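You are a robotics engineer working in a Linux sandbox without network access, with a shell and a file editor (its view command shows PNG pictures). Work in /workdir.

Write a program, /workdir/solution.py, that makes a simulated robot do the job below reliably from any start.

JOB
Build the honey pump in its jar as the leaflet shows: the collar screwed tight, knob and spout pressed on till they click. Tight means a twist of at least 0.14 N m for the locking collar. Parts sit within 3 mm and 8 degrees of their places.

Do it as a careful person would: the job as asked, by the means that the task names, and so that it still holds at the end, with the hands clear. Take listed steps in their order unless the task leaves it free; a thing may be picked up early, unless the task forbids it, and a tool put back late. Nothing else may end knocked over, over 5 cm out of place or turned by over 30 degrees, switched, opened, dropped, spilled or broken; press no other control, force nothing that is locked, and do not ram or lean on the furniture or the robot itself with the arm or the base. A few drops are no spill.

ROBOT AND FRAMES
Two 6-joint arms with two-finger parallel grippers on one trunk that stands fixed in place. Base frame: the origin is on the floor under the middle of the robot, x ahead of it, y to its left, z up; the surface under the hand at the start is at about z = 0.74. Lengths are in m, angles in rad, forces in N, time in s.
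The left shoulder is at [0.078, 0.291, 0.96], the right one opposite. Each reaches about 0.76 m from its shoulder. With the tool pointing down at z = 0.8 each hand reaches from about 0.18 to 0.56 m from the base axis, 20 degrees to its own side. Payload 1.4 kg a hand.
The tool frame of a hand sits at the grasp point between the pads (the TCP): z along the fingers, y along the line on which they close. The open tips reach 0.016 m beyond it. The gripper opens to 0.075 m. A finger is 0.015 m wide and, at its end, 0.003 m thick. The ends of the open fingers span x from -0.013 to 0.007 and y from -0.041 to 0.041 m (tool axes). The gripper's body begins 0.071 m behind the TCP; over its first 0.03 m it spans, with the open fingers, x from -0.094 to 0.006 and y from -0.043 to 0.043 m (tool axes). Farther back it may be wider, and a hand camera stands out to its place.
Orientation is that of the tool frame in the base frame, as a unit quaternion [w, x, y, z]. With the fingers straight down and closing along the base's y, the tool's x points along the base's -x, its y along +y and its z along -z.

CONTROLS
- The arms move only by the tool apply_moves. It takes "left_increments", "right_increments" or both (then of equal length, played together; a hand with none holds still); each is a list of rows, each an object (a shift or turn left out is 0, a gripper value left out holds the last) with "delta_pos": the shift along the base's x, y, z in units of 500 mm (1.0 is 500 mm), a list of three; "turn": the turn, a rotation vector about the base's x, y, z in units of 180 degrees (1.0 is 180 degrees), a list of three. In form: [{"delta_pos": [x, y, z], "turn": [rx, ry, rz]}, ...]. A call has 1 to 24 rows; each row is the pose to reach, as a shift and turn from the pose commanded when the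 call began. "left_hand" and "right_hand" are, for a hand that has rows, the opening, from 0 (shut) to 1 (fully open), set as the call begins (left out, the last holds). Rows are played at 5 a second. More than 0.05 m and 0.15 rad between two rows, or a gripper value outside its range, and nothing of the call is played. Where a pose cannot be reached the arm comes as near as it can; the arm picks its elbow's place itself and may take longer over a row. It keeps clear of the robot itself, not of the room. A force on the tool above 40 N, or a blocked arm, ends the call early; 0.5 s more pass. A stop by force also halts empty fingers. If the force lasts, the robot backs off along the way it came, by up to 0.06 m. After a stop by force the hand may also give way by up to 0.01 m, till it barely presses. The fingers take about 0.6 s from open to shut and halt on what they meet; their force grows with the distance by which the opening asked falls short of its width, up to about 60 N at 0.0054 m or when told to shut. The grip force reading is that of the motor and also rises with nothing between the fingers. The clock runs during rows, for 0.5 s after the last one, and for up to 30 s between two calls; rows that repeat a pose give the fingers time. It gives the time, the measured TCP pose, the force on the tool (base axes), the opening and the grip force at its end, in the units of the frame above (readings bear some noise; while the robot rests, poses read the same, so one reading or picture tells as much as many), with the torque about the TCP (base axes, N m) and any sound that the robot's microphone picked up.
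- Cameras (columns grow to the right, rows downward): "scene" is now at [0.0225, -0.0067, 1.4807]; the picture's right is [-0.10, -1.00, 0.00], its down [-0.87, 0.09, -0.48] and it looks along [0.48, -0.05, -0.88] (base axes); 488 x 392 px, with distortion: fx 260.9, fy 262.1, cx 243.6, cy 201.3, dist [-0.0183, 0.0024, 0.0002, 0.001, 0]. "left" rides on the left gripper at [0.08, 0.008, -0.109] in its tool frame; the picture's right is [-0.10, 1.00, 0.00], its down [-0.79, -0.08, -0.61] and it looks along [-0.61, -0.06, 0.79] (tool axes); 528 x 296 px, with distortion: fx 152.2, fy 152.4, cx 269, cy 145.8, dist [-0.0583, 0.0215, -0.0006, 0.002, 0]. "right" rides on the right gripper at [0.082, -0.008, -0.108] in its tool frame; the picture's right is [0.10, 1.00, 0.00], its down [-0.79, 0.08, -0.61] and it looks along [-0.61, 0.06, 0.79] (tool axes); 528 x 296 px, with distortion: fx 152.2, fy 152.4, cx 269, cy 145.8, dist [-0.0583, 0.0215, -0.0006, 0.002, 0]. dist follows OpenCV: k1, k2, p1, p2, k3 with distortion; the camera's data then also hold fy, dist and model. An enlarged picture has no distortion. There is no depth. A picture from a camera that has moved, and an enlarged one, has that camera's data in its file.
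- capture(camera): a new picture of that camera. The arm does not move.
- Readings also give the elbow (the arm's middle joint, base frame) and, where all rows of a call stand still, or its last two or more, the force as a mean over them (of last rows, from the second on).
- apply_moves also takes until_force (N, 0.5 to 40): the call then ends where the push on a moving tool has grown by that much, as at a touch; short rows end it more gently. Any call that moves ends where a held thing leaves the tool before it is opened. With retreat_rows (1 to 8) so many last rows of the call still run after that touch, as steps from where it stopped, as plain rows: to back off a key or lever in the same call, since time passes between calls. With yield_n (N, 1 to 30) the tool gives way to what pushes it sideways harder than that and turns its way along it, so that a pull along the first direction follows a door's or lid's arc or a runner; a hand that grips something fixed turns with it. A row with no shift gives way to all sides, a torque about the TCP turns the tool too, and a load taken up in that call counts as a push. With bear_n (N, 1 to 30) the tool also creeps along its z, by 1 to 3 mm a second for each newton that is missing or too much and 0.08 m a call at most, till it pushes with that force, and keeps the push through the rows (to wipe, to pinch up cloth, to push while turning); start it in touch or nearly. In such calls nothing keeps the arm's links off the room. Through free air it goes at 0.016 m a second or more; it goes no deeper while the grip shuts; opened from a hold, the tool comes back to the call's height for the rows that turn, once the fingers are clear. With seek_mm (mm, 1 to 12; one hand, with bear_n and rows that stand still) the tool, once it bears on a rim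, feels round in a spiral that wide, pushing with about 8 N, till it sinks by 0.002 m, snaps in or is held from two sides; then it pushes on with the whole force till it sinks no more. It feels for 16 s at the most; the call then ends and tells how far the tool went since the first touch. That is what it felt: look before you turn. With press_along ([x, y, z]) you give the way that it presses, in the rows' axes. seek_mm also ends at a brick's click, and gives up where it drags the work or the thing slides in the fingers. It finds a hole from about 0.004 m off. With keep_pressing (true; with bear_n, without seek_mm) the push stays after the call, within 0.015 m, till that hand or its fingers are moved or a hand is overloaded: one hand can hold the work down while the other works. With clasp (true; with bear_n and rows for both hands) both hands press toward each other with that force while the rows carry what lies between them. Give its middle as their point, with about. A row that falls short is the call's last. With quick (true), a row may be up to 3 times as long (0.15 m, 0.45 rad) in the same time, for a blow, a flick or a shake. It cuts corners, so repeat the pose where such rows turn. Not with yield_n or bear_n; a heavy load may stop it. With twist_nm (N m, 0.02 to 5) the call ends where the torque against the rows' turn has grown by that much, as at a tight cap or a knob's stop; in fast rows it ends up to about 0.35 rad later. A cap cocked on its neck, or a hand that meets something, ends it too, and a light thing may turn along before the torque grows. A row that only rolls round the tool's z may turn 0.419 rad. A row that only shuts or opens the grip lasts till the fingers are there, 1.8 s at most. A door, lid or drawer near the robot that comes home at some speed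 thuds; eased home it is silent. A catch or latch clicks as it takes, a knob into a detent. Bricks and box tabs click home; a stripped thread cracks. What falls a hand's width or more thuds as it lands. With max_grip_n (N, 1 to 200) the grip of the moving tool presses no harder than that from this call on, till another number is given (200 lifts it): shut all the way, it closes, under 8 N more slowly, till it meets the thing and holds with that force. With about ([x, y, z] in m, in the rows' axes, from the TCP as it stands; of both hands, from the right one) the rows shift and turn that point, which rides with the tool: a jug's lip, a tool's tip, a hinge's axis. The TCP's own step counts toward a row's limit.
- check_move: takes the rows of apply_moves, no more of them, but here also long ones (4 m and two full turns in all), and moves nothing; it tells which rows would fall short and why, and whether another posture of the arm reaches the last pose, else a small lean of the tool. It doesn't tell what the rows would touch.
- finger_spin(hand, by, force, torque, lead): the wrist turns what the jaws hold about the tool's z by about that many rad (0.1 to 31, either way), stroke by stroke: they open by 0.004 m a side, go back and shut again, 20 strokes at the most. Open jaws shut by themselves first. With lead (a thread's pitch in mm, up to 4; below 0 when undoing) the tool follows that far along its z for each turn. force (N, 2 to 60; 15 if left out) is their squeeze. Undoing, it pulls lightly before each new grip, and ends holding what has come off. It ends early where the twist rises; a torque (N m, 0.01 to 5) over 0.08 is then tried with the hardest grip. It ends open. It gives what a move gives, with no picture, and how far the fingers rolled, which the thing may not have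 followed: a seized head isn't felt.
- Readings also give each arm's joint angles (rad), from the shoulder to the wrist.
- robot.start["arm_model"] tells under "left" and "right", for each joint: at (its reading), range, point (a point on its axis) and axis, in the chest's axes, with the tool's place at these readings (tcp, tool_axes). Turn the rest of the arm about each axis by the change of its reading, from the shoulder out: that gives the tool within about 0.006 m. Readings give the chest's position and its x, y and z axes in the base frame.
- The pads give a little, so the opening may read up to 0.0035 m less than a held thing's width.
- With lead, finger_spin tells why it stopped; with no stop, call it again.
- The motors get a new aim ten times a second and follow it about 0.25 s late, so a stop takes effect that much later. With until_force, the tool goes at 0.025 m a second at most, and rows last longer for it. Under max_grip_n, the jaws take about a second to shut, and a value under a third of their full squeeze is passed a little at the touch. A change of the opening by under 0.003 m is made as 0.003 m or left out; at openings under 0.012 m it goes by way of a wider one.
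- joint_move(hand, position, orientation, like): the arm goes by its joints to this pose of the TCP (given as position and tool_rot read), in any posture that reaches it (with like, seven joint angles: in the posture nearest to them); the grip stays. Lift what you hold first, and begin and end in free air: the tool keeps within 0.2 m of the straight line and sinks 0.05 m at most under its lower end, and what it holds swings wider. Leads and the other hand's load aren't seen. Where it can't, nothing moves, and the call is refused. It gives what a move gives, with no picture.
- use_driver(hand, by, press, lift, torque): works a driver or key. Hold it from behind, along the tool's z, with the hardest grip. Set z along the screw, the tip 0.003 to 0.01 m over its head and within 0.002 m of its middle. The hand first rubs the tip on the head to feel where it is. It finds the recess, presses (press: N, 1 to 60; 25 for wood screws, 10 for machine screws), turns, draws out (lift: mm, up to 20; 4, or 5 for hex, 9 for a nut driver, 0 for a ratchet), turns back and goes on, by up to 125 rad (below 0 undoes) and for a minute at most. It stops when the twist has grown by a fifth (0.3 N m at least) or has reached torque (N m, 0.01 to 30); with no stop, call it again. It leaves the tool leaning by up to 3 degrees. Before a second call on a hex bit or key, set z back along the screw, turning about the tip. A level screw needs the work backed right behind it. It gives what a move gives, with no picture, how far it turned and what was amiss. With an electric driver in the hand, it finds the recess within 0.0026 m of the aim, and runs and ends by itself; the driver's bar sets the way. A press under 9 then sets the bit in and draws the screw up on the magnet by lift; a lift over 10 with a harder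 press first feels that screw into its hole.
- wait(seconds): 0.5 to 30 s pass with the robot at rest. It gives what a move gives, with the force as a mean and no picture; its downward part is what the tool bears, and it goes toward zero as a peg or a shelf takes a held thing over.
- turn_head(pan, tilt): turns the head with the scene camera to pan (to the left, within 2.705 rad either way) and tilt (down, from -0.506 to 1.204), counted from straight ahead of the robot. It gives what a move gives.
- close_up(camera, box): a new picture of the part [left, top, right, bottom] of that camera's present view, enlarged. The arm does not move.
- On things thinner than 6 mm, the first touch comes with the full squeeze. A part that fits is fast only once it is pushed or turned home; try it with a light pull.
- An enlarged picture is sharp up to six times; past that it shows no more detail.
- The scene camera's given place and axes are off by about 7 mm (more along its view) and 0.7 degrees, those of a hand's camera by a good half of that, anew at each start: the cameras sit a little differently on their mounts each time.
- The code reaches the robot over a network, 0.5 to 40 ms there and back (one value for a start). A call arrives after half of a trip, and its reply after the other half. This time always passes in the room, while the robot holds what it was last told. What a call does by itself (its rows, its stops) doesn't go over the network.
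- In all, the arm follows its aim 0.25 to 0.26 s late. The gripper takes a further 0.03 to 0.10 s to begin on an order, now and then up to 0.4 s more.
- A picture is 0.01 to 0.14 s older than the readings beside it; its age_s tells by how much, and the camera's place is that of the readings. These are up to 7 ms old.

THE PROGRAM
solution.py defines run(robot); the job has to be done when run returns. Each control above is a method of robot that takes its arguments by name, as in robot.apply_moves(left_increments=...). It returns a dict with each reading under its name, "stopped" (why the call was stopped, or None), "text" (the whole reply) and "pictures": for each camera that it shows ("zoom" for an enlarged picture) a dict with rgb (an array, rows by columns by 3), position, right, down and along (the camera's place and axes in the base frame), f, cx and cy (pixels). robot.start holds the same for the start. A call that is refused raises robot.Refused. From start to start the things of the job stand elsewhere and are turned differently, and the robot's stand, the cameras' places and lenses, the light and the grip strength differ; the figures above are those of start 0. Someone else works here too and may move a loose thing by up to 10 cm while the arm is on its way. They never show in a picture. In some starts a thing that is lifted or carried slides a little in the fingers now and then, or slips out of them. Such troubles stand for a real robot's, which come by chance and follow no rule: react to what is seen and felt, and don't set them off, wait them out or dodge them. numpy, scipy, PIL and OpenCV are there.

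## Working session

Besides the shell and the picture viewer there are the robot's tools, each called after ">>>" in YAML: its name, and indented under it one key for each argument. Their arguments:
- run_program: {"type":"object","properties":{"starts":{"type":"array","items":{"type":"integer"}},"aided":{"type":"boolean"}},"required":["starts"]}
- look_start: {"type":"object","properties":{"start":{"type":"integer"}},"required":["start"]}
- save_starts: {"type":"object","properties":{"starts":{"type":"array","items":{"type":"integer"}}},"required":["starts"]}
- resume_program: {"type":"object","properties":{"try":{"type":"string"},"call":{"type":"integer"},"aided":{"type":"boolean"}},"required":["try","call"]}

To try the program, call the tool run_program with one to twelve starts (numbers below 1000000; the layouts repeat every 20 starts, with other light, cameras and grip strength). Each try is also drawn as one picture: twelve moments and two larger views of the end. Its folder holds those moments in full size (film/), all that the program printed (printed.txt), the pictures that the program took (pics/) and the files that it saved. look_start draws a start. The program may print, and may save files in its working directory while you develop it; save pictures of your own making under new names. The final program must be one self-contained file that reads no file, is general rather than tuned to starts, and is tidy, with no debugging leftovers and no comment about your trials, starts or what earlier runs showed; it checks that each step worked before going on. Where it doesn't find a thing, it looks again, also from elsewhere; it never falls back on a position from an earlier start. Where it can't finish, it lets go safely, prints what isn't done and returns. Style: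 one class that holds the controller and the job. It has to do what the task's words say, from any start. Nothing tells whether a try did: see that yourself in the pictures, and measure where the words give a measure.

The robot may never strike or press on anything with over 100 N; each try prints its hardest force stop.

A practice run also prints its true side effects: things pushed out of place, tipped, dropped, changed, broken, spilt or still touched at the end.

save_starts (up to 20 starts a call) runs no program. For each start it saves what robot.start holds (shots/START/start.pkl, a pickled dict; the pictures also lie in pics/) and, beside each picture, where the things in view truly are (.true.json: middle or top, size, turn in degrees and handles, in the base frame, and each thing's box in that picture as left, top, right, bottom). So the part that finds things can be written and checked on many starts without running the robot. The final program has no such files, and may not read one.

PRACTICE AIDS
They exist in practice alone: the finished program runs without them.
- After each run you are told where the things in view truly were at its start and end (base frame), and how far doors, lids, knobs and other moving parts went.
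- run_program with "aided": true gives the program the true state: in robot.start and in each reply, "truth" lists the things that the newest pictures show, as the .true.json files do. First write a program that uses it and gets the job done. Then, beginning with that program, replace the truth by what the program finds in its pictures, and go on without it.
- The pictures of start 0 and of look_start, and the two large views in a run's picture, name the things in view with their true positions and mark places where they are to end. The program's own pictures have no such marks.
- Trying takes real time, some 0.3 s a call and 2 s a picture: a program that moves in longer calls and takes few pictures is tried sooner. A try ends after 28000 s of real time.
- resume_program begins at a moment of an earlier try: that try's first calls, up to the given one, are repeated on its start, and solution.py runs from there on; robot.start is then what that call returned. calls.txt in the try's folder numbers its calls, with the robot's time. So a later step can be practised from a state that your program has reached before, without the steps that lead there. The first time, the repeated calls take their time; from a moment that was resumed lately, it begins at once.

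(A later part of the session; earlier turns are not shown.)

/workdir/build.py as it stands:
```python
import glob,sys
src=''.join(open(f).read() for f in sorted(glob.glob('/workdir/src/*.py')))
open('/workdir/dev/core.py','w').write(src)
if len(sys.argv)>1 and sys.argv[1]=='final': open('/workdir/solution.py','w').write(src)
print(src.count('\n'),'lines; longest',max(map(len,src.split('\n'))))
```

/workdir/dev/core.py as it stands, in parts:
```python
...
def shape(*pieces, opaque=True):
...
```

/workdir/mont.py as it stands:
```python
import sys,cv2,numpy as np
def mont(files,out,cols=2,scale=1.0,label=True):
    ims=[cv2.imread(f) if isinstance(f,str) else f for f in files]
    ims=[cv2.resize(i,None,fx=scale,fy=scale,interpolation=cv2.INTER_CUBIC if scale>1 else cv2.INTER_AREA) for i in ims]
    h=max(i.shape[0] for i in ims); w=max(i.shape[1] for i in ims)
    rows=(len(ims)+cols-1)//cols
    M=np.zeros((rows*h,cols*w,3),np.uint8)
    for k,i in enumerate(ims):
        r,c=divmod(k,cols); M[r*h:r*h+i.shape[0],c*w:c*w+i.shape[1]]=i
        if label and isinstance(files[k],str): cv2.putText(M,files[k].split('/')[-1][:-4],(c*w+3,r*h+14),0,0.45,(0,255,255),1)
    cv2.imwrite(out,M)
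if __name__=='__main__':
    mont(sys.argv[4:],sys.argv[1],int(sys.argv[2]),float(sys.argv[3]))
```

```bash
cd /workdir && cat src/j_plan.py src/k_handle.py src/l_job.py; cat dev/job.py dev/press_run.py dev/steps_run.py
```

```text
    # ---- planning

    def hold_costs(self, arm, frames, grips, things, lift=40 * MM, spare=SPARE):
        """What it costs an arm to be at a part in each of these poses by each grip; infinite where it can't."""
        tools = frames[..., None, :, :] @ grips.tools
        costs = np.where(tools[..., 2, 2] < 0.2, 0.0, np.inf)
        openings = np.broadcast_to(grips.widths + spare, costs.shape)

        def reach(tools, _):
            return 25 * (leeway(motor_angles(arm, tools)) - 0.04)

        def room(tools, openings):
            return hand_room(tools, openings, things) / MM - 0.5

        def comfort(tools, _):
            postures = motor_angles(arm, tools)
            frames = true_links(arm, postures)
            free = np.min([clearance(frames[:, k], balls, things) for k, balls in LIMB_BEADS.items()], 0) > 12 * MM
            return free / (0.01 + (postures + 0.25 * arm.side * np.eye(6)[0]) ** 2 @ (0.5, 0.1, 0, 0, 0.15, 0.1))
        stages = (0, 0), (lift, 0), (0, APPROACH), (lift / 2, 0)
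        for test, (up, back) in [*itertools.product((reach, room), stages), (comfort, (0, 0))]:
            live = np.isfinite(costs)
            if live.any():
                margin = test(pose(up * Z) @ tools[live] @ pose(-back * Z), openings[live])
                costs[live] += np.where(margin > 0, 1 / (np.abs(margin) + 0.1), np.inf)
        return costs

    def gate_pose(self, gate):
        """The pose of a part as it begins to pass a gate."""
        upright = placed(self.kit.body.chain)[:3, :3] if self.kit.body.done else np.eye(3)
        heading = rot(rotvec(upright) * Z)
        return pose(carry(placed(gate.host.chain), gate.point) - gate.height * Z, heading)

    def seat_costs(self, arm, part, grips):
        """What it costs to put a part on its seat: for each depth to let go at, each turn of it and each grip."""
        gates, depths = part.seat.gates, part.seat.depths
        frames = pose(-np.outer(depths, Z))[:, None] @ self.gate_pose(gates[-1]) @ part.symmetries
        lift = self.gate_pose(gates[0])[2, 3] + HOVER - frames[0, 0, 2, 3]
        costs = self.hold_costs(arm, frames, grips, self.standing(part), lift, RELEASE)
        return costs + 0.5 * np.arange(len(depths))[:, None, None]

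    def free_spots(self, part):
        """Poses in which a part can be set down on the board, at a few of the roomiest places."""
        flat = lay_flat(part, pose(rotation=swing(part.ups[:1 if part.ups[0, 2] > 0.9 else 2], Z)) @ pose(-part.shape.middle))
        flat[:, 2, 3] -= headroom(part.shape, pose(0.5 * Z) @ flat)[0] - 0.5
        turns = spin(Z, steps(0, 0 if part.round else 340, 20) * DEG)[:, None] @ flat
        places = grid(steps(-145, 85, 15), steps(-240, 240, 15), [0]) * MM
        frames = pose(places)[:, None] @ turns.reshape(-1, 4, 4)
        others = [item for item in self.standing(part) if item.name not in ("board", "table", "room", "trunk")]
        points = np.vstack([carry(placed(item.chain), item.shape.edges[::9, :3]) for item in others])
        hull = [thing("", shape(solid(part.shape.corners / MM)))]
        room = clearance(inverse(frames), beads(points / MM, 0), hull, 40 * MM)
        spots = []
        worth = np.minimum(room, 30 * MM).mean(1) - 0.03 * length(places - (-0.1, 0, 0))
        for _ in range(6):
            best = worth.argmax()
            spots.append(frames[best][room[best] > 12 * MM])
            worth[length(places - places[best]) < 80 * MM] = -1
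        return np.vstack(spots)

    def detours(self, part, direct):
        """Spots to set a part down at and take it anew; the cost of finishing from each, and by each grip."""
        spots, things = self.free_spots(part), self.standing(part)
        holds = np.array([self.hold_costs(arm, spots[:, None] @ part.symmetries, part.grips, things).min(1)
                          for arm in self.arms])
        by_grip = direct
        for _ in range(3):
            by_spot = (holds + by_grip[:, None]).min((0, 2)) + DETOUR
            by_grip = np.minimum(direct, (holds + by_spot[:, None]).min(1, initial=np.inf) + part.grips.costs)
        return spots, by_spot, by_grip

    def direct_costs(self, part):
        return np.array([self.seat_costs(arm, part, part.grips).min((0, 1)) for arm in self.arms]) + part.grips.costs

    def plan_strokes(self):
        """The arm, and its grip, that can turn the collar farthest at a stroke; and the collar's turns along it."""
        tools = tool_pose(17 * MM * Z, 0, steps(-40, 50, 5) * DEG) @ pose(np.array([2, 0, -6]) * MM)
        ways = Record(tools=tools, widths=np.full(len(tools), COLLAR_WIDTH))
        turns = spin(Z, steps(360, -360, -5) * DEG)
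        frames = pose(np.r_[self.kit.collar.chain[0].pose[:2, 3], COLLAR_HOME]) @ turns
        costs = np.array([self.hold_costs(arm, frames, ways, self.standing(), 0, RELEASE) for arm in self.arms])
        for count in range(25, 4, -2):
            sums = np.lib.stride_tricks.sliding_window_view(costs, count, axis=1).sum(-1)
            if np.isfinite(sums.min()):
                side, first, k = np.unravel_index(sums.argmin(), sums.shape)
                return self.arms[side], turns[first:first + count] @ tools[k]
        raise RuntimeError("no hand can turn the collar")

    def plan_pick(self, part):
        """The arm, the tool's pose in the part's frame and the width with which a loose part is best taken."""
        frames, things = placed(part.chain) @ part.symmetries, self.standing(part)
        picks = np.array([self.hold_costs(arm, frames, part.grips, things) for arm in self.arms])
        direct = self.direct_costs(part)
        costs = picks + direct[:, None]
        if costs.min() > 1.5 * DETOUR:
            costs = picks + self.detours(part, direct)[2][:, None]
        if not np.isfinite(costs.min()):
            raise RuntimeError(f"no hand can get at the {part.name}")
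        side, turn, k = np.unravel_index(costs.argmin(), costs.shape)
        self.cost = costs.min(), picks[side, turn, k]
        return self.arms[side], part.symmetries[turn] @ part.grips.tools[k], part.grips.widths[k]

    # ---- handling

    def pick(self, part):
        """Takes a loose part and lifts it."""
        arm, grip, width = self.plan_pick(part)
        planned = placed(part.chain) @ grip
        self.set_fingers(arm, width + SPARE)
        self.travel(arm, motor_angles(arm, planned @ pose(-APPROACH * Z)))
        if not self.confirm(arm, part) or length(twist(planned, placed(part.chain) @ grip) * np.repeat([1, 0.04], 3)) > 8 * MM:
            raise RuntimeError(f"the {part.name} was not where it had been")
        tool = placed(part.chain) @ grip
        self.glide(arm, tool @ pose(-0.6 * APPROACH * Z))
        self.line_up(arm, tool @ pose(-0.6 * APPROACH * Z), tool[:3, 2], 2.5 * MM)
        self.glide(arm, tool)
        self.line_up(arm, tool, tool[:3, 2], 1.2 * MM)
        self.set_fingers(arm, 0, 8)
        if abs(arm.width - width) > 3.5 * MM:
            self.back_off(arm, width + SPARE)
            raise RuntimeError(f"the fingers missed the {part.name}")
        self.set_fingers(arm, 0, part.force)
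        slip = twist(tool, arm.tool.pose) * (1, 0, 1, 0, 1, 0)
        held = node(np.eye(4), 2 * MM, 3 * DEG)
        held.pose = held.prior = inverse(twisted(grip, slip))
        arm.part, part.width, part.chain, part.views, part.guesses = part, arm.width, (arm.tool, held), [], []
        self.glide(arm, pose(40 * MM * Z) @ tool)

    def back_off(self, arm, opening):
        """Opens the fingers and draws the hand back along them."""
        self.set_fingers(arm, opening)
        self.glide(arm, arm.tool.pose @ pose(-APPROACH * Z))

    def let_go(self, arm):
        part, arm.part = arm.part, None
        part.chain = node(arm.tool.pose @ part.chain[1].pose, 3 * MM, 5 * DEG),
        self.back_off(arm, arm.width + RELEASE + 1 * MM)

    def held_pose(self, arm):
        return arm.tool.pose @ arm.part.chain[1].pose

    def measure(self, arm, around, radius, helpers=(), hosts=()):
        """Places the held part in the hand, and what it is to go on, by all cameras that can see them."""
        part, held = arm.part, arm.part.chain[1]
        hands = [arm, *helpers]
        views = [view for hand in hands for view in self.look(hand, around, radius)]
        views.append(self.snap(self.scene, around, radius))
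        zooms = views[1::2] + views[-1:]
        slips = twist_grid(steps(-12, 12, 1.5), [0], steps(-12, 12, 1.5), [0], steps(-24, 24, 2), [0])
        pad = pose(8 * MM * Z)
        slips, doubt = pad @ twisted(np.eye(4), slips) @ inverse(pad), length(slips / np.repeat([8 * MM, 16 * DEG], 3))
        motions = arm.tool.pose @ slips @ inverse(arm.tool.pose)
        scores = sum(try_motions(view, motions, max(1.0, 0.7 * MM * view.size[1] / 2 / radius), [part.name])
                     for view in zooms)
        held.pose = held.prior = slips[(scores - 0.04 * doubt).argmax()] @ held.pose
        nodes = [held, self.scene.chain[0], *[hand.tool for hand in helpers]]
        nodes += [host.chain[0] for host in hosts if host.chain]
        names = [part.name, *LANDMARKS, *[host.name for host in hosts]]
        fit(views, nodes, np.array([1.5, 1, 0.6, 0.3, 0]) * MM, names)
        return zooms

    def attend(self, arm, point):
        """Sends the free hand to watch a point from across the line of sight of this arm's camera."""
        helper, own = self.other(arm), unit(point - placed(arm.chain)[:3, 3])

        def worth(sights):
            return np.abs(np.cross(sights[:, :3, 2], own)[:, 2]) + 0.3 * sights[:, 2, 2]
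        return [helper] * self.go_to_watch(helper, point, (0.24, 0.28, 0.33, 0.4), worth)

    def tool_over(self, arm, gate, turn, height):
        """The tool's pose with the held part so high over a gate."""
        return pose(height * Z) @ self.gate_pose(gate) @ turn @ inverse(arm.part.chain[1].pose)

    def offset(self, arm, gate, turn):
        """How far the held part is from entering a gate."""
        mouth = carry(placed(gate.host.chain), gate.point)
        return carry(arm.tool.pose @ inverse(self.tool_over(arm, gate, turn, 0)), mouth) - mouth

    def align(self, arm, gate, turn, helpers):
        """Brings the held part to just over a gate."""
        part = arm.part
        for _ in range(4):
            mouth = carry(placed(gate.host.chain), gate.point)
            middle = (mouth + carry(self.held_pose(arm), part.shape.middle)) / 2
            self.measure(arm, middle, 0.8 * part.shape.reach + 25 * MM, helpers, [gate.host])
            miss, tool = self.offset(arm, gate, turn), self.tool_over(arm, gate, turn, 5 * MM)
            if length(miss[:2]) < 1.2 * gate.within and miss[2] < 9 * MM:
                return
            if miss[2] > 12 * MM:
                self.glide(arm, tool)
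            point = carry(inverse(self.tool_over(arm, gate, turn, 0)), carry(placed(gate.host.chain), gate.point))
            self.line_up(arm, tool, -Z, gate.within, point)
            if gate.within > 1.2 * MM:
                return

    def seek(self, arm, force=5):
        """Feels round on a rim till the held part sinks in."""
        self.send(arm, [arm.aim] * 2, bear_n=force, seek_mm=4, press_along=[0, 0, -1])

    def put(self, arm, turn, depth):
        """Lowers the held part through the gates of its seat, watched by the other hand."""
        gates = arm.part.seat.gates
        self.travel(arm, motor_angles(arm, self.tool_over(arm, gates[0], turn, HOVER)))
        helpers = self.attend(arm, carry(placed(gates[0].host.chain), gates[0].point))
        for gate in gates:
            for _ in range(4):
                self.align(arm, gate, turn, helpers)
                below = min(depth, 9 * MM)
                self.glide(arm, self.tool_over(arm, gate, turn, -below), 0.06)
                if self.offset(arm, gate, turn)[2] > 5.5 * MM - below:
                    self.seek(arm)
                if self.offset(arm, gate, turn)[2] < 5.5 * MM - below:
                    break
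                self.glide(arm, self.tool_over(arm, gate, turn, 12 * MM))
            else:
                raise RuntimeError(f"the {arm.part.name} did not go in")
        if depth > below:
            self.glide(arm, self.tool_over(arm, gate, turn, -depth), 0.15)
        return helpers

    def watch(self, part, hands, heights=(0,)):
        """Places a part that has been put in, which may be at several heights, by the cameras where they are."""
        link = node(placed(part.chain), 2 * MM, 3 * DEG)
        part.chain = link,
        around, radius = carry(link.pose, part.shape.middle), part.shape.reach + 25 * MM
        views = [self.look(hand, around, radius)[1] for hand in hands] + [self.snap(self.scene, around, radius)]
        shifts = pose(grid(*[steps(-3, 3, 1)] * 2, heights) * MM)
        scores = sum(try_motions(view, shifts, 1.5, [part.name]) for view in views)
        link.pose = link.prior = shifts[scores.argmax()] @ link.pose
        fit(views, [link], np.array([1.5, 1, 0.6, 0]) * MM, [part.name])
        return views

    # ---- the job

    def set_seats(self):
        kit, jar = self.kit, Record(name="jar", chain=())

        def gate(host, point, height, within):
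            return Record(host=host, point=np.multiply(point, MM), height=height * MM, within=within * MM)

        def seat(*gates, depths):
            return Record(gates=gates, depths=np.multiply(depths, MM))
        barrel, outlet, rod = (kit.body, (*BARREL, 112)), (kit.body, (*OUTLET, 103.7)), (kit.plunger, (0, 0, 85))
        kit.body.seat = seat(gate(jar, (0, 0, JAR_TOP), 0, 6), gate(jar, (0, 0, 18), 0, 1.5), depths=[16])
        kit.first_ball.seat = seat(gate(*barrel, -8, 1.5), depths=[4, 2, 0, -3, -6])
        kit.second_ball.seat = seat(gate(*outlet, -8, 1), depths=[4, 2, 0, -3, -6])
        kit.spring.seat = seat(gate(*barrel, 0, 0.6), depths=[30, 22, 15])
        kit.plunger.seat = seat(gate(*barrel, 0, 0.4), depths=[35, 25])
        kit.lid.seat = seat(gate(kit.body, (0, 0, 165), 0, 5), gate(kit.body, (0, 0, 112), 0, 0.6), depths=[26, 20, 14])
        kit.collar.seat = seat(gate(*rod, 23, 1), gate(*barrel, 0, 0.6), depths=[10])
        kit.ring.seat = seat(gate(*rod, 0, 0.8), depths=[25, 18, 12])
        kit.knob.seat = seat(gate(*rod, 0, 0.6), depths=[12])
        kit.spout.seat = seat(gate(*outlet, -16, 0.8), depths=[16])

    def holding(self, arm):
        """The grip as it now is."""
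        return Record(tools=inverse(arm.part.chain[1].pose)[None], widths=np.array([arm.width]))

    def holder(self, part):
        return next((arm for arm in self.arms if arm.part is part), None)

    def set_down(self, arm, spot):
        """Sets the held part down in a pose on the board."""
        tool = spot @ inverse(arm.part.chain[1].pose)
        self.travel(arm, motor_angles(arm, pose(35 * MM * Z) @ tool))
        self.glide(arm, pose(-1 * MM * Z) @ tool)
        self.let_go(arm)

    def bring(self, part):
        """Gets a part into a hand that can put it on its seat; gives the arm, the part's turn and its depth."""
        for regrips in range(5):
            if not self.holder(part):
                self.locate(part)
                self.pick(part)
            arm = self.holder(part)
            self.measure(arm, carry(self.held_pose(arm), part.shape.middle), part.shape.reach + 25 * MM)
            costs = self.seat_costs(arm, part, self.holding(arm))[..., 0]
            if costs.min() > (1.5 + regrips) * DETOUR:
                spots, by_spot, _ = self.detours(part, self.direct_costs(part))
                frames = spots[:, None] @ part.symmetries
                ways = self.hold_costs(arm, frames, self.holding(arm), self.standing(part))[..., 0] + by_spot[:, None]
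                if ways.min() < costs.min():
                    self.set_down(arm, frames[np.unravel_index(ways.argmin(), ways.shape)])
                    continue
            if np.isfinite(costs.min()):
                depth, turn = np.unravel_index(costs.argmin(), costs.shape)
                return arm, part.symmetries[turn], part.seat.depths[depth]
        raise RuntimeError(f"no grip was found with which the {part.name} goes in")
"""dev harness: logs the methods, saves overlays and states"""
import sys; sys.path.insert(0,'/workdir/dev')
from kit import *
import kit
SHOTS=[]; CPU={}
def truth_err(J,part):
    T=truth_of(J.layout); n=part.name.split()[-1]
    if n not in T or n=='ball' or 'jar' not in T or not part.chain: return ''
    o=np.array(T['jar']['centre'])*(1,1,0)+(0,0,.754); F=placed(part.chain)
    tilt=angle_between(F[:3,2],Z)/DEG; tt=T[n].get('tilt',0)
    if n in('ring','spring'): tilt=min(tilt,180-tilt); tt=min(tt,180-tt)
    return '%.1f/%.0f'%(length(carry(F,part.shape.middle)+o-T[n]['centre'])/MM,tilt-tt)
def layout_of(): return int(os.getcwd().split('start')[-1].split('_')[0])%20
def save_state(J,name):
    r,rep=J.robot,J.reply; J.robot=None
    pickle.dump((J,r.n),open(name+'.pkl','wb')); J.robot=r; print(f'== state {name} at call {r.n}')
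def load_state(path,spy):
    J,n=pickle.load(open(path,'rb')); J.robot=spy; spy.n=n; return J
def desc(t): return 'tilt %.0f head %.0f'%(angle_between(t[:3,2],-Z)/DEG,np.arctan2(t[1,2],t[0,2])/DEG)
def P(*a): print(*a,flush=True)
class Job(HoneyPump):
    verbose=1
    def tag(s): return f'[{s.robot.n}]'
    def shot(s,views,text,names=None):
        SHOTS.append([draw(v,1,rad=.55,text=f'{s.robot.n} {text}' if not k else '',names=names) for k,v in enumerate(views)])
    def take(s,reply):
        super().take(reply)
        extra=[l for l in reply['text'].split('\n') if not l.startswith(('time_s','left_','right_','chest','head pan','left joints','right joints'))]
        if extra or reply['stopped']: P(s.tag(),'!!',reply['stopped'],extra,[a.angles.round(2) for a in s.arms] if reply['stopped'] or 'reach' in reply['text'] else '')
    def survey(s,gaze,views):
        V=super().survey(gaze,views)
        P(s.tag(),'survey',' | '.join(f'{p.name[:4]} {p.score:.2f} {truth_err(s,p)}' for p in s.parts if not p.done and len(p.chain)<2))
        mont([draw(v,1,rad=.6) for v in V],f'survey{s.robot.n}.png',4,1); return V
    def confirm(s,arm,part,afresh=False):
        was=placed(part.chain); r=super().confirm(arm,part,afresh)
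        P(s.tag(),'confirm',part.name,arm.name,'%.2f'%part.score,truth_err(s,part),mm(twist(was,placed(part.chain))) if r else 'GONE')
        s.shot(showing(part.views[-1:],part,*(part.chain or (node(was),))),f'{part.name} {part.score:.2f}'); return r
    def plan_pick(s,part):
        arm,g,w=r=super().plan_pick(part); P(s.tag(),'plan',part.name,arm.name,np.round(s.cost,2),'w %.1f'%(w/MM),desc(placed(part.chain)@g)); return r
    def line_up(s,arm,tool,direction,within,point=(0,0,0)):
        e=lambda: ((carry(arm.tool.pose,point)-carry(tool,point))/MM).round(1)
        n=s.robot.n; m0=e(); super().line_up(arm,tool,direction,within,point)
        if s.verbose and s.robot.n>n: P(s.tag(),'  line_up',s.robot.n-n,m0,'->',e())
    def watch(s,part,hands,*a):
        V=super().watch(part,hands,*a); F=placed(part.chain)
        P(s.tag(),'watch',part.name,(F[:3,3]/MM).round(1),(rotvec(F[:3,:3])/DEG).round(1) if not part.round else (F[:2,2]/DEG).round(1),np.round([agreement([v],part.name)[0] for v in V],2)); s.shot(V,'watch '+part.name); return V
    def glide(s,arm,tool,*a,**k):
        r=super().glide(arm,tool,*a,**k)
        if s.verbose>1 or not r: P(s.tag(),'  glide',((arm.tool.pose-tool)[:3,3]/MM).round(1),'F',s.reply[arm.name+'_wrist_force'],s.reply['stopped'] or '',sound(s.reply))
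        return r
    def set_fingers(s,arm,opening,force=200):
        super().set_fingers(arm,opening,force)
        if s.verbose: P(s.tag(),'  fingers %.1f -> %.1f  %.0fN'%(opening/MM,arm.width/MM,s.reply[arm.name+'_grasp_force']),sound(s.reply))
    def measure(s,arm,around,radius,helpers=(),hosts=()):
        held=arm.part.chain[1]; was=held.pose; F0=s.held_pose(arm); H=[placed(h.chain) for h in hosts]; V=super().measure(arm,around,radius,helpers,hosts)
        d=held.pose@inverse(was); F=s.held_pose(arm)
        P(s.tag(),'measure',arm.part.name,'slip',mm(twist(np.eye(4),d)),'moved',((F-F0)[:3,3]/MM).round(1),'at',(F[:3,3]/MM).round(1),(F[:2,2]/DEG).round(1),'agree',np.round([agreement([v],arm.part.name)[0] for v in V],2),*[f'host {(placed(h.chain)[:3,3]/MM).round(1)} {(rotvec(placed(h.chain)[:3,:3])/DEG).round(1)}' for h in hosts if h.chain])
        s.shot(V,'measure '+arm.part.name); return V
def sound(r):
    return ' '.join(l for l in r['text'].split('\n') if any(w in l.lower() for w in('sound','heard','click','thud','crack')))
def flush_shots(name='shots'):
    ims=[im for row in SHOTS for im in row]
    ims=[cv2.resize(im,(round(im.shape[1]*296/im.shape[0]),296)) for im in ims]
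    for k in range(0,len(ims),16): mont(ims[k:k+16],f'{name}{k//16}.png',4,1)
    SHOTS.clear()

def resume(robot,path):
    spy=Spy(robot); J=load_state('/workdir/runs/'+path+'.pkl',spy)
    fresh=Job.__new__(Job); fresh.parts=kit_parts()
    for p,q in zip(J.parts,fresh.parts):
        for k,v in vars(q).items():
            if k not in('chain','views','done','guesses'): setattr(p,k,v)
    for a in J.arms:
        a.adrift=getattr(a,'adrift',False)
        for t in a.things: t.margin=.025
    for t in J.fixtures: t.margin=.012*(t.name=='trunk')
    J.set_seats(); J.reply=robot.start; return spy,J
def offline(path):
    J,n=pickle.load(open('/workdir/runs/'+path+'.pkl','rb')); J.robot=Record(n=n); return J
def near(J,arm,q,w=None,within=.06):
    f=true_links(arm,q); w=arm.width if w is None else w
    for it in J.standing():
        it=Record(**{**vars(it),'margin':0})
        r=[min(clearance(f[6]@pose(s*w/2*Y),FINGER_BEADS[s],[it],.1) for s in(-1,1)),clearance(f[6],PALM_BEADS,[it],.1)]+[clearance(f[k],b,[it],.1) for k,b in LIMB_BEADS.items()]
        if min(r)<within: print('   ',it.name,(np.array(r)/MM).round())
import sys; sys.path.insert(0,'/workdir/dev')
from job import *
def run(robot):
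    t0=time.time(); spy,J=resume(robot,'034_start3/ring'); J.verbose=1
    arm=J.arms[1]
    def rep(t): P(J.tag(),t,desc(arm.tool.pose),(J.held_pose(arm)[:3,3]/MM).round(1),(J.held_pose(arm)[:2,2]/DEG).round(1),'F',J.reply[arm.name+'_wrist_force'],'T',J.reply[arm.name+'_ft_torque'])
    try:
        for part in J.parts[8:]:
            arm,turn,depth=J.bring(part); P('turn',desc(J.tool_over(arm,part.seat.gates[0],turn,0)),depth); save_state(J,part.name+'_held')
            helpers=J.put(arm,turn,depth); P('offset',J.offset(arm,part.seat.gates[-1],turn)/MM)
            if part.name!='ring':
                save_state(J,part.name+'_on'); rep('on')
                for f in (5,10,15,20,25,30):
                    J.drive(arm,[motor_angles(arm,J.tool_over(arm,part.seat.gates[-1],turn,-depth))],.3,push=-f*Z); rep(f)
                    if 'click' in J.reply['text']: break
                J.drive(arm,[arm.angles]); rep(0)
            J.let_go(arm); part.done=True
            J.watch(part,[arm]+helpers,steps(-40,10,1))
            save_state(J,part.name.replace(' ','_'))
    except Exception: traceback.print_exc(file=sys.stdout)
    flush_shots(); print(spy.t,time.time()-t0)
import sys; sys.path.insert(0,'/workdir/dev')
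from job import *
def run(robot):
    t0=time.time(); spy,J=resume(robot,'024_start3/body'); J.verbose=2
    try:
        for part in J.parts[1:6]:
            arm,turn,depth=J.bring(part); P('turn',desc(J.tool_over(arm,part.seat.gates[0],turn,0)),depth)
            helpers=J.put(arm,turn,depth); P('offset',J.offset(arm,part.seat.gates[-1],turn)/MM); J.let_go(arm); part.done=True
            if part.name in('body','plunger'): J.watch(part,[arm]+helpers,steps(-30,20,1) if part.round else [0])
            else:
                J.shot([J.look(h,np.array([0,0,.11]),.06)[1] for h in [arm]+helpers]+[J.snap(J.scene,(0,0,.11),.06)],'after'); part.chain=()
            save_state(J,part.name.replace(' ','_'))
    except Exception: traceback.print_exc(file=sys.stdout)
    flush_shots(); print(spy.t,time.time()-t0)
```

```bash
cd /workdir && cat dev/kit.py && sed -e "s#034_start3/ring#035_start3/knob#; s#parts\[8:\]#parts[9:]#; s#'click' in#'snap' in#" dev/press_run.py > solution.py && python3 build.py && ls start0/pics runs/035_start3 && cat shots/3/pics/000_scene.true.json | head -c 3000
```

```text
"""dev helpers: drawing, logging, truth"""
import sys,time,pickle,os,json,glob,traceback
sys.path.insert(0,'/workdir'); sys.path.insert(0,'/workdir/dev')
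import core
from core import *
from mont import mont
np.set_printoptions(precision=4,suppress=True,linewidth=170)
def draw(view,scale=2,names=None,rad=0.7,text=''):
    im=cv2.resize(view.rgb[:,:,::-1],None,fx=scale,fy=scale,interpolation=cv2.INTER_CUBIC)
    for it in view.things:
        if not len(it.shape.edges) or (names and it.name not in names): continue
        _,px,n=outline(view,it,view.things)
        for p in (px+0.5)*scale-0.5: cv2.circle(im,(int(p[0]*16),int(p[1]*16)),int(16*rad),(255,0,255) if it.name in LANDMARKS else (0,255,255) if 'finger' in it.name else (0,255,0),-1,cv2.LINE_AA,4)
    if text: cv2.putText(im,text,(3,16),0,.55,(0,0,0),3); cv2.putText(im,text,(3,16),0,.55,(0,255,255),1)
    return im
def mm(t): return np.r_[t[...,:3]*1000,t[...,3:]/DEG].round(1)
class Spy:
    """counts and times the robot's calls"""
    def __init__(s,robot): s.r=robot; s.start=robot.start; s.Refused=robot.Refused; s.n=0; s.t={}; s.truth={}; s.tape=[robot.start]
    def __getattr__(s,name):
        f=getattr(s.r,name)
        def call(**kw):
            t=time.time(); r=f(**kw); s.n+=1; e=s.t.setdefault(name,[0,0]); e[0]+=1; e[1]=round(e[1]+time.time()-t,1)
            for k in r.get('truth') or []: s.truth[k['name'].split()[-1]]=k
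            s.tape.append((name,kw,r))
            s.now=r.get('time_s',0)
            return r
        return call
def truth_of(layout):
    f=f'/tmp/truth{layout}.pkl'
    if not os.path.exists(f):
        T={}
        for g in glob.glob('/workdir/shots/*/pics/*.true.json'):
            if int(g.split('/')[3])%20==layout:
                for t in json.load(open(g))['things']: T.setdefault(t['name'].split()[-1],t)
        pickle.dump(T,open(f,'wb'))
    return pickle.load(open(f,'rb'))
def slim(v): return Record(**{k:x for k,x in v.__dict__.items() if k not in('tensor','distances','camera')},cam=v.camera.name)

class Replay:
    def __init__(s,run):
        s.tape=pickle.load(open(f'/workdir/runs/{run}/tape.pkl','rb')); s.start=s.tape[0]; s.k=0; s.Refused=KeyError
    def __getattr__(s,name):
        def call(**kw):
            s.k+=1; n,_,r=s.tape[s.k]; assert n==name,(s.k,n,name); return r
        return call
def revive(v):
    """recompute the tensor of a slimmed view"""
    w=make_view(dict(rgb=v.rgb,f=v.focal[0],fy=v.focal[1],cx=v.centre[0]+.5,cy=v.centre[1]+.5,position=v.told[:3,3],right=v.told[:3,0],down=v.told[:3,1],along=v.told[:3,2]))
    v.tensor=w.tensor; v.camera=Record(name=v.cam); return v
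def crops(V,point,radius=.06,size=230,names=None,most=6):
    """enlarged crops around a world point from the views that show it"""
    out=[]
    for v in V:
        p=carry(inverse(placed(v.chain)),point); c=project(v,p); r=v.focal[0]*radius/max(p[2],.01)
        if p[2]<=0 or (c<0).any() or (c>v.size).any(): continue
        s=size/2/r; im=cv2.warpAffine(v.rgb[:,:,::-1],np.array([[s,0,size/2-s*c[0]],[0,s,size/2-s*c[1]]]),(size,size),flags=cv2.INTER_CUBIC)
        for it in v.things:
            if len(it.shape.edges) and (it.name in names if names else True):
                for q in (outline(v,it,v.things)[1]-c)*s+size/2:
                    if (abs(q)<2000).all(): cv2.circle(im,(int(q[0]*16),int(q[1]*16)),9,(255,0,255) if it.name in LANDMARKS else (0,255,255) if 'finger' in it.name else (0,255,0),-1,cv2.LINE_AA,4)
        out.append((-r,im))
    out=[im for _,im in sorted(out,key=lambda t:t[0])][:most]
    return out+[np.zeros((size,size,3),np.uint8)]*(most-len(out))
1675 lines; longest 127
runs/035_start3:
calls.txt
film
film.png
knob.pkl
knob_held.pkl
knob_on.pkl
pics
printed.txt
shots0.png
shots1.png
solution.py

start0/pics:
000_left.json
000_left.png
000_right.json
000_right.png
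000_scene.json
000_scene.png
{"time_s": 0.0, "things": [{"name": "pump body", "centre": [0.421, 0.097, 0.81], "size": [0.082, 0.038, 0.112], "yaw": -10.0, "tilt": 0, "foot_top_z": [0.754, 0.866], "box": [159, 189, 180, 224]}, {"name": "valve ball", "centre": [0.29, 0.12, 0.768], "size": [0.016, 0.016, 0.016], "yaw": -90.0, "tilt": 0, "foot_top_z": [0.76, 0.776], "box": [171, 247, 176, 252]}, {"name": "valve ball", "centre": [0.29, 0.03, 0.768], "size": [0.016, 0.016, 0.016], "yaw": -90.0, "tilt": 0, "foot_top_z": [0.76, 0.776]}, {"name": "pump spring", "centre": [0.538, 0.128, 0.767], "size": [0.022, 0.021, 0.055], "yaw": -32.0, "tilt": 0, "foot_top_z": [0.74, 0.795], "box": [154, 180, 164, 192]}, {"name": "pump plunger", "centre": [0.451, 0.179, 0.796], "size": [0.023, 0.023, 0.085], "yaw": -64.0, "tilt": 0, "foot_top_z": [0.754, 0.839], "box": [139, 200, 153, 216]}, {"name": "jar lid", "centre": [0.492, -0.3, 0.768], "size": [0.15, 0.096, 0.028], "yaw": 6.0, "tilt": 0, "foot_top_z": [0.754, 0.782], "box": [264, 173, 295, 189]}, {"name": "portion ring", "centre": [0.336, -0.082, 0.759], "size": [0.024, 0.023, 0.011], "yaw": -25.0, "tilt": 0, "foot_top_z": [0.754, 0.765], "box": [228, 217, 234, 224]}, {"name": "locking collar", "centre": [0.228, -0.26, 0.761], "size": [0.043, 0.043, 0.026], "yaw": -5.0, "tilt": 24, "foot_top_z": [0.739, 0.782], "box": [285, 227, 300, 240]}, {"name": "pump knob", "centre": [0.367, -0.341, 0.766], "size": [0.038, 0.038, 0.024], "yaw": 110.0, "tilt": 0, "foot_top_z": [0.754, 0.777], "box": [297, 186, 304, 196]}, {"name": "pump spout", "centre": [0.238, -0.356, 0.752], "size": [0.025, 0.099, 0.06], "yaw": -119.0, "tilt": 105, "foot_top_z": [0.732, 0.772], "box": [307, 212, 325, 237]}, {"name": "honey jar", "centre": [0.415, -0.085, 0.799], "size":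 [0.15, 0.096, 0.09], "yaw": -90.0, "tilt": 0, "foot_top_z": [0.754, 0.844], "box": [198, 171, 250, 217]}, {"name": "pump board", "centre": [0.385, -0.085, 0.77], "size": [0.54, 0.28, 0.06], "yaw": -90.0, "tilt": 0, "foot_top_z": [0.74, 0.8], "box": [146, 168, 315, 272]}, {"name": "green staff t-shirt", "centre": [0.4, -0.505, 0.784], "corners": [[0.483, -0.602, 0.742], [0.492, -0.442, 0.786], [0.299, -0.44, 0.746], [0.312, -0.614, 0.749]], "top_z": 0.882, "own_corners": [[0.304, -0.523, 0.742], [0.415, -0.489, 0.741], [0.306, -0.603, 0.749], [0.324, -0.443, 0.741]], "lies_open": 0.12, "neck": [0.506, -0.535, 0.746], "box": [307, 139, 371, 203]}]}
```

>>> resume_program:
  try: "035_start3"
  call: 552

```text
start 3: the program ran to its end; ended at 888 s after 111 calls; force stops 0; side effects: none; picture: runs/039_start3/film.png
truly, at the start (base frame, m): pump body middle [0.421, 0.097, 0.81], turned -10.0 degrees; valve ball middle [0.29, 0.12, 0.768], turned -90.0 degrees; valve ball middle [0.29, 0.03, 0.768], turned -90.0 degrees; pump spring middle [0.538, 0.128, 0.767], turned -32.0 degrees; pump plunger middle [0.451, 0.179, 0.796], turned -64.0 degrees; jar lid middle [0.492, -0.3, 0.768], turned 6.0 degrees; portion ring middle [0.336, -0.082, 0.759], turned -25.0 degrees; locking collar middle [0.228, -0.26, 0.761], turned -5.0 degrees; pump knob middle [0.367, -0.341, 0.766], turned 110.0 degrees; pump spout middle [0.238, -0.356, 0.752], turned -119.0 degrees; honey jar middle [0.415, -0.085, 0.799], turned -90.0 degrees; pump board middle [0.385, -0.085, 0.77], turned -90.0 degrees; green staff t-shirt middle [0.4, -0.505, 0.784], its own corners (two of the hem, then the upper outer ends) [[0.304, -0.523, 0.742], [0.415, -0.489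, 0.741], [0.306, -0.603, 0.749], [0.324, -0.443, 0.741]], the middle of its top edge [0.506, -0.535, 0.746], 12% lying open
truly, at the end (base frame, m): pump body middle [0.415, -0.085, 0.814], turned -91.0 degrees; pump plunger middle [0.416, -0.064, 0.879], turned -76.0 degrees; jar lid middle [0.415, -0.084, 0.858], turned -89.0 degrees; portion ring middle [0.416, -0.065, 0.88], turned 127.0 degrees; locking collar middle [0.415, -0.065, 0.861], turned -77.0 degrees; pump knob middle [0.416, -0.064, 0.924], turned -178.0 degrees; pump spout middle [0.377, -0.111, 0.876], turned -90.0 degrees; honey jar middle [0.415, -0.085, 0.799], turned -90.0 degrees; pump board middle [0.385, -0.085, 0.77], turned -90.0 degrees; pump leaflet middle [0.72, -0.209, 0.873], turned -80.0 degrees; green staff t-shirt middle [0.4, -0.505, 0.784], its own corners (two of the hem, then the upper outer ends) [[0.304, -0.523, 0.742], [0.415, -0.489, 0.741], [0.306, -0.603, 0.749], [0.324, -0.443, 0.741]], the middle of its top edge [0.506, -0.535, 0.746], 12% lying open
0.6] moved [ 0.5 -0.1  0.5] at [  93.4 -162.2   54.5] [-53.5  10.7] agree [0.68 0.92]
turn tilt 63 head 90 0.016
== state spout_held at call 611
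[619] measure spout slip [ 0.3 -0.6  0.4 -1.   0.3 -1.2] moved [ 0.2 -0.2 -0.1] at [ -3.5 -27.3 142.2] [-0.2  0.3] agree [0.51 0.55 0.7 ] host [-0.5 -1.   4.4] [ 0.  -0.  -0.1]
[624]   line_up 4 [ 0.5 -0.7 -2.2] -> [ 0.  -0.5 -1.1]
[629] measure spout slip [ 0.1 -0.5  0.7 -0.5 -0.1 -0.9] moved [0.2 0.2 0.2] at [ -0.2 -27.3 128.2] [-0.7  0.2] agree [0.41 0.52 0.67] host [-1.2 -0.1  4.4] [ 0.  -0.  -0.2]
[633]   line_up 4 [ 1.3 -1.2 -0.9] -> [ 0.3 -0.1 -0.1]
[638] measure spout slip [ 0.7 -0.1  0.9  0.2 -0.7 -0.3] moved [-0.4  1.1  0.1] at [ -1.5 -25.1 129.1] [0.2 0.7] agree [0.3  0.53 0.67] host [-0.1 -0.2  4.4] [ 0. -0.  0.]
[641]   line_up 3 [-1.4  1.   0. ] -> [0.  0.5 0.2]
[646] measure spout slip [-1.1 -0.  -0.4  0.5  1.2  1.1] moved [-0.1 -0.7 -0.4] at [ -0.3 -26.4 128.9] [ 0.9 -1.2] agree [0.37 0.57 0.72] host [-1.   0.   4.4] [ 0.  -0.  -0.2]
[648] !! stopped in row 2 (right hand): it sank and bears again, or is held from two sides; the commanded pose is now the measured one ['the right tool went since the first touch: [-0.0001, -0.0009, -0.0108]', 'stopped in row 2 (right hand): it sank and bears again, or is held from two sides; the commanded pose is now the measured one'] [array([-0.77,  0.11,  2.23, -0.23, -0.11, -0.45]), array([0.04, 0.68, 1.96, 0.48, 1.13, 1.62])]
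offset [  0.7446  -0.8164 -12.9876]
== state spout_on at call 649
[649] on tilt 63 head 90 [ -0.4 -27.  111.1] [ 0.  -0.6] F [0.1, 1.1, -1.2] T [0.01, -0.02, 0.02]
[650] 5 tilt 62 head 91 [ -0.8 -26.6 108.9] [ 1.1 -0. ] F [2.2, -0.4, 3.9] T [0.04, 0.02, 0.03]
[651] 10 tilt 62 head 91 [ -0.8 -26.7 107.5] [1.2 0.4] F [1.2, -1.3, 6.8] T [0.07, 0.06, 0.01]
[652] 15 tilt 62 head 91 [ -1.4 -26.7 106.5] [1.3 0.4] F [0.8, -2.0, 13.7] T [0.05, 0.07, 0.01]
[653] 20 tilt 61 head 91 [ -2.  -27.3 105.7] [1.7 0.6] F [0.4, 0.2, 15.7] T [0.11, 0.13, 0.02]
[654] 25 tilt 61 head 91 [ -2.  -27.5 104.8] [1.6 0.7] F [-0.8, 0.4, 20.3] T [0.06, 0.2, 0.03]
[655] 30 tilt 61 head 91 [ -3.8 -28.1 102.4] [1.2 1.3] F [0.6, 0.5, 24.4] T [-0.2, -0.1, 0.04]
[656] 0 tilt 62 head 90 [ -0.4 -26.5 109.2] [ 0.1 -0.3] F [0.0, 0.7, 1.1] T [-0.03, 0.01, 0.0]
[657]   fingers 32.8 -> 32.8  0N 
[663] watch spout [ -0.3 -26.9 110.6] [-1.9 -3.5  0.4] [0.57 0.68 0.69]
== state spout at call 663
{'apply_moves': [65, 182.7], 'capture': [19, 8.7], 'close_up': [27, 10.4]} 268.7611358165741
```

```bash
cd /workdir && cat runs/039_start3/printed.txt | head -40; cat runs/039_start3/calls.txt | tail -30; ls runs/039_start3
```

```text
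[555] confirm spout right 0.17 1.6/0 [ 0.3  0.2 -0.8  0.   0.1  0. ]
[555] plan spout right [9.87 1.96] w 25.0 tilt 21 head 107
[556]   fingers 39.0 -> 38.7  0N 
[560] confirm spout right 0.15 1.8/0 [ 0.3 -0.   0.  -0.  -0.1 -0. ]
[563]   line_up 2 [-2.4 -0.9 -1.7] -> [-0.7  0.1 -0.3]
[565]   fingers 0.0 -> 24.4  5N 
[566]   fingers 0.0 -> 23.5  58N 
[570] measure spout slip [ 0.9  0.8  0.8  3.  -1.5  1.6] moved [ 0.  -0.6 -0.8] at [-199.  -243.2   43.5] [-27.4 -47.7] agree [0.67 0.65]
[573]   fingers 32.5 -> 32.6  0N 
[577] confirm spout right 0.20 267.4/0 [ 1.   0.4  0.   0.  -0.5 -0.4]
[577] plan spout right [2.45 0.64] w 25.0 tilt 45 head -10
[578]   fingers 39.0 -> 38.5  0N 
[581] confirm spout right 0.24 267.3/0 [-0.3  0.  -0.  -0.   0.   0. ]
[583]   line_up 1 [-1.5  2.8 -1.6] -> [-0.7  0.5 -1.8]
[585]   line_up 1 [-0.8 -0.8 -0.8] -> [-0.4 -0.6 -0.5]
[586]   fingers 0.0 -> 24.2  7N 
[587]   fingers 0.0 -> 23.3  54N 
[591] measure spout slip [ 1.2  0.2 -0.1  0.1 -3.5 -0.7] moved [0.3 0.2 0.4] at [  93.6 -162.4   54. ] [-53.7   8.5] agree [0.66 0.93]
[594]   fingers 32.3 -> 32.3  0N 
[598] confirm spout right 0.31 266.6/0 [ 0.5 -0.9  0.1 -0.2  0.5 -0. ]
[598] plan spout right [2.46 0.65] w 25.0 tilt 45 head -11
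[599]   fingers 39.0 -> 39.4  0N 
[602] confirm spout right 0.22 265.9/0 [-0.1 -0.   0.2 -0.   1.1  0.3]
[604]   line_up 1 [-1.   2.7 -0.8] -> [-1.5  0.7 -1.7]
[606]   fingers 0.0 -> 24.4  6N 
[607]   fingers 0.0 -> 23.5  54N 
[611] measure spout slip [ 0.5  0.1  0.1  0.1 -3.2 -0.6] moved [ 0.5 -0.1  0.5] at [  93.4 -162.2   54.5] [-53.5  10.7] agree [0.68 0.92]
turn tilt 63 head 90 0.016
== state spout_held at call 611
[619] measure spout slip [ 0.3 -0.6  0.4 -1.   0.3 -1.2] moved [ 0.2 -0.2 -0.1] at [ -3.5 -27.3 142.2] [-0.2  0.3] agree [0.51 0.55 0.7 ] host [-0.5 -1.   4.4] [ 0.  -0.  -0.1]
[624]   line_up 4 [ 0.5 -0.7 -2.2] -> [ 0.  -0.5 -1.1]
[629] measure spout slip [ 0.1 -0.5  0.7 -0.5 -0.1 -0.9] moved [0.2 0.2 0.2] at [ -0.2 -27.3 128.2] [-0.7  0.2] agree [0.41 0.52 0.67] host [-1.2 -0.1  4.4] [ 0.  -0.  -0.2]
[633]   line_up 4 [ 1.3 -1.2 -0.9] -> [ 0.3 -0.1 -0.1]
[638] measure spout slip [ 0.7 -0.1  0.9  0.2 -0.7 -0.3] moved [-0.4  1.1  0.1] at [ -1.5 -25.1 129.1] [0.2 0.7] agree [0.3  0.53 0.67] host [-0.1 -0.2  4.4] [ 0. -0.  0.]
[641]   line_up 3 [-1.4  1.   0. ] -> [0.  0.5 0.2]
[646] measure spout slip [-1.1 -0.  -0.4  0.5  1.2  1.1] moved [-0.1 -0.7 -0.4] at [ -0.3 -26.4 128.9] [ 0.9 -1.2] agree [0.37 0.57 0.72] host [-1.   0.   4.4] [ 0.  -0.  -0.2]
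[648] !! stopped in row 2 (right hand): it sank and bears again, or is held from two sides; the commanded pose is now the measured one ['the right tool went since the first touch: [-0.0001, -0.0009, -0.0108]', 'stopped in row 2 (right hand): it sank and bears again, or is held from two sides; the commanded pose is now the measured one'] [array([-0.77,  0.11,  2.23, -0.23, -0.11, -0.45]), array([0.04, 0.68, 1.96, 0.48, 1.13, 1.62])]
offset [  0.7446  -0.8164 -12.9876]
== state spout_on at call 649
[649] on tilt 63 head 90 [ -0.4 -27.  111.1] [ 0.  -0.6] F [0.1, 1.1, -1.2] T [0.01, -0.02, 0.02]
634 861.1 s capture
635 861.1 s close_up
636 861.2 s capture
637 861.3 s close_up
638 861.4 s close_up
639 863.9 s apply_moves
640 865.6 s apply_moves
641 867.3 s apply_moves
642 867.4 s capture
643 867.5 s close_up
644 867.5 s capture
645 867.6 s close_up
646 867.7 s close_up
647 871.2 s apply_moves
648 874.8 s apply_moves
649 875.9 s apply_moves
650 877.0 s apply_moves
651 878.2 s apply_moves
652 879.3 s apply_moves
653 880.2 s apply_moves
654 881.4 s apply_moves
655 882.5 s apply_moves
656 884.0 s apply_moves
657 885.3 s apply_moves
658 888.0 s apply_moves
659 888.0 s capture
660 888.1 s close_up
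661 888.2 s capture
662 888.3 s close_up
663 888.4 s close_up
calls.txt
film
film.png
pics
printed.txt
shots0.png
shots1.png
solution.py
spout.pkl
spout_held.pkl
spout_on.pkl
```

View /workdir/runs/039_start3/film.png

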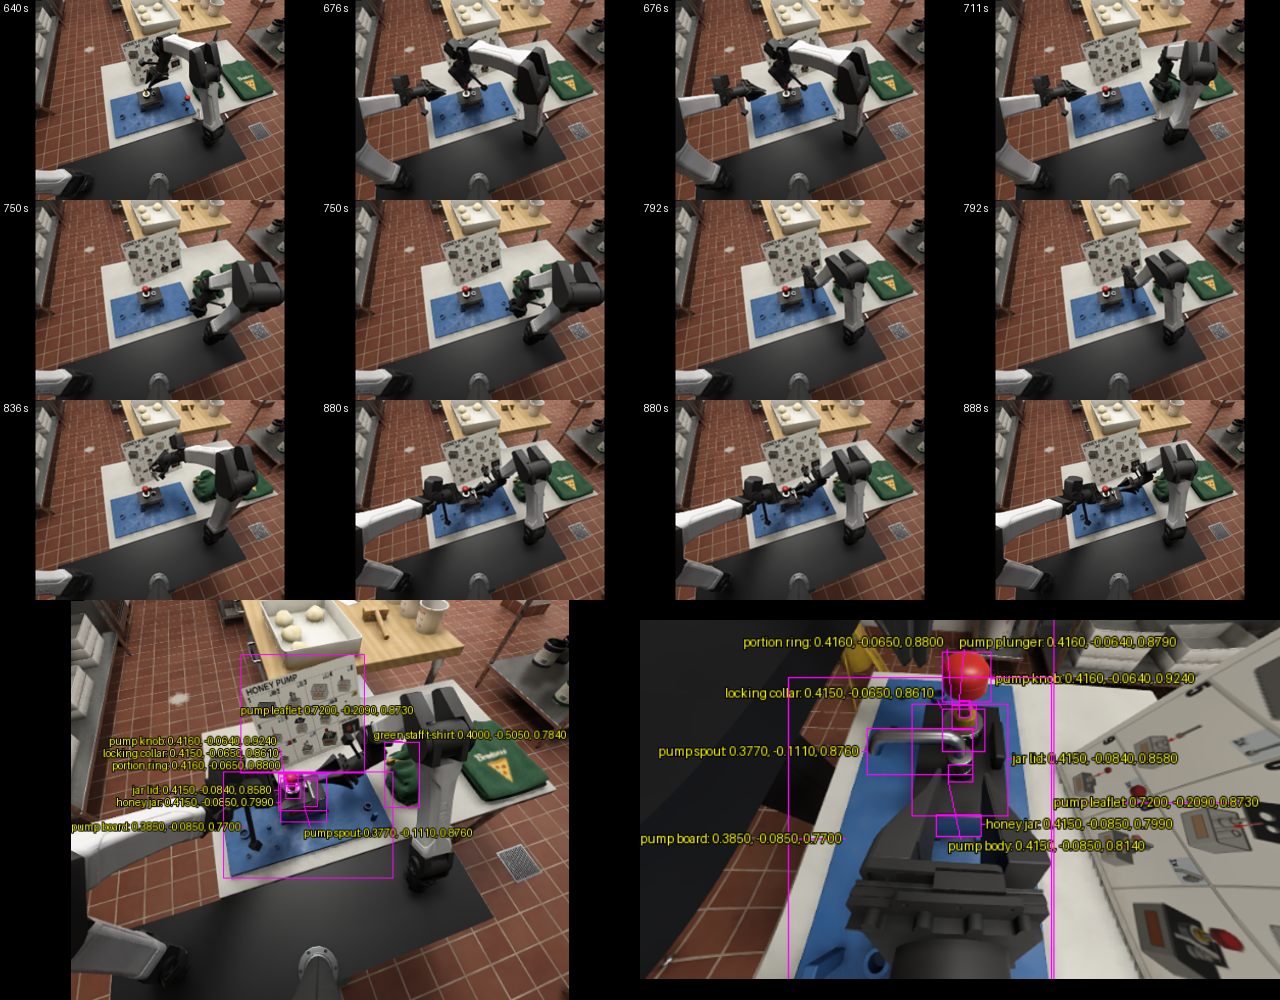

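```bash
cd /workdir && ls runs/039_start3/pics | tail -12; python3 -c "
import cv2,glob
from mont import mont
fs=sorted(glob.glob('runs/039_start3/pics/*zoom*.png'))[-3:]
print(fs)
ims=[cv2.imread(f) for f in fs]
ims=[cv2.resize(im,(round(im.shape[1]*450/im.shape[0]),450),interpolation=cv2.INTER_CUBIC) for im in ims]
ims=[im[:,max(0,im.shape[1]//2-260):im.shape[1]//2+260] for im in ims]
mont(ims,'/tmp/a.png',3,1)"
```

```text
711_zoom.json
711_zoom.png
725_right.json
725_right.png
726_zoom.json
726_zoom.png
727_left.json
727_left.png
728_zoom.json
728_zoom.png
729_zoom.json
729_zoom.png
['runs/039_start3/pics/726_zoom.png', 'runs/039_start3/pics/728_zoom.png', 'runs/039_start3/pics/729_zoom.png']
```

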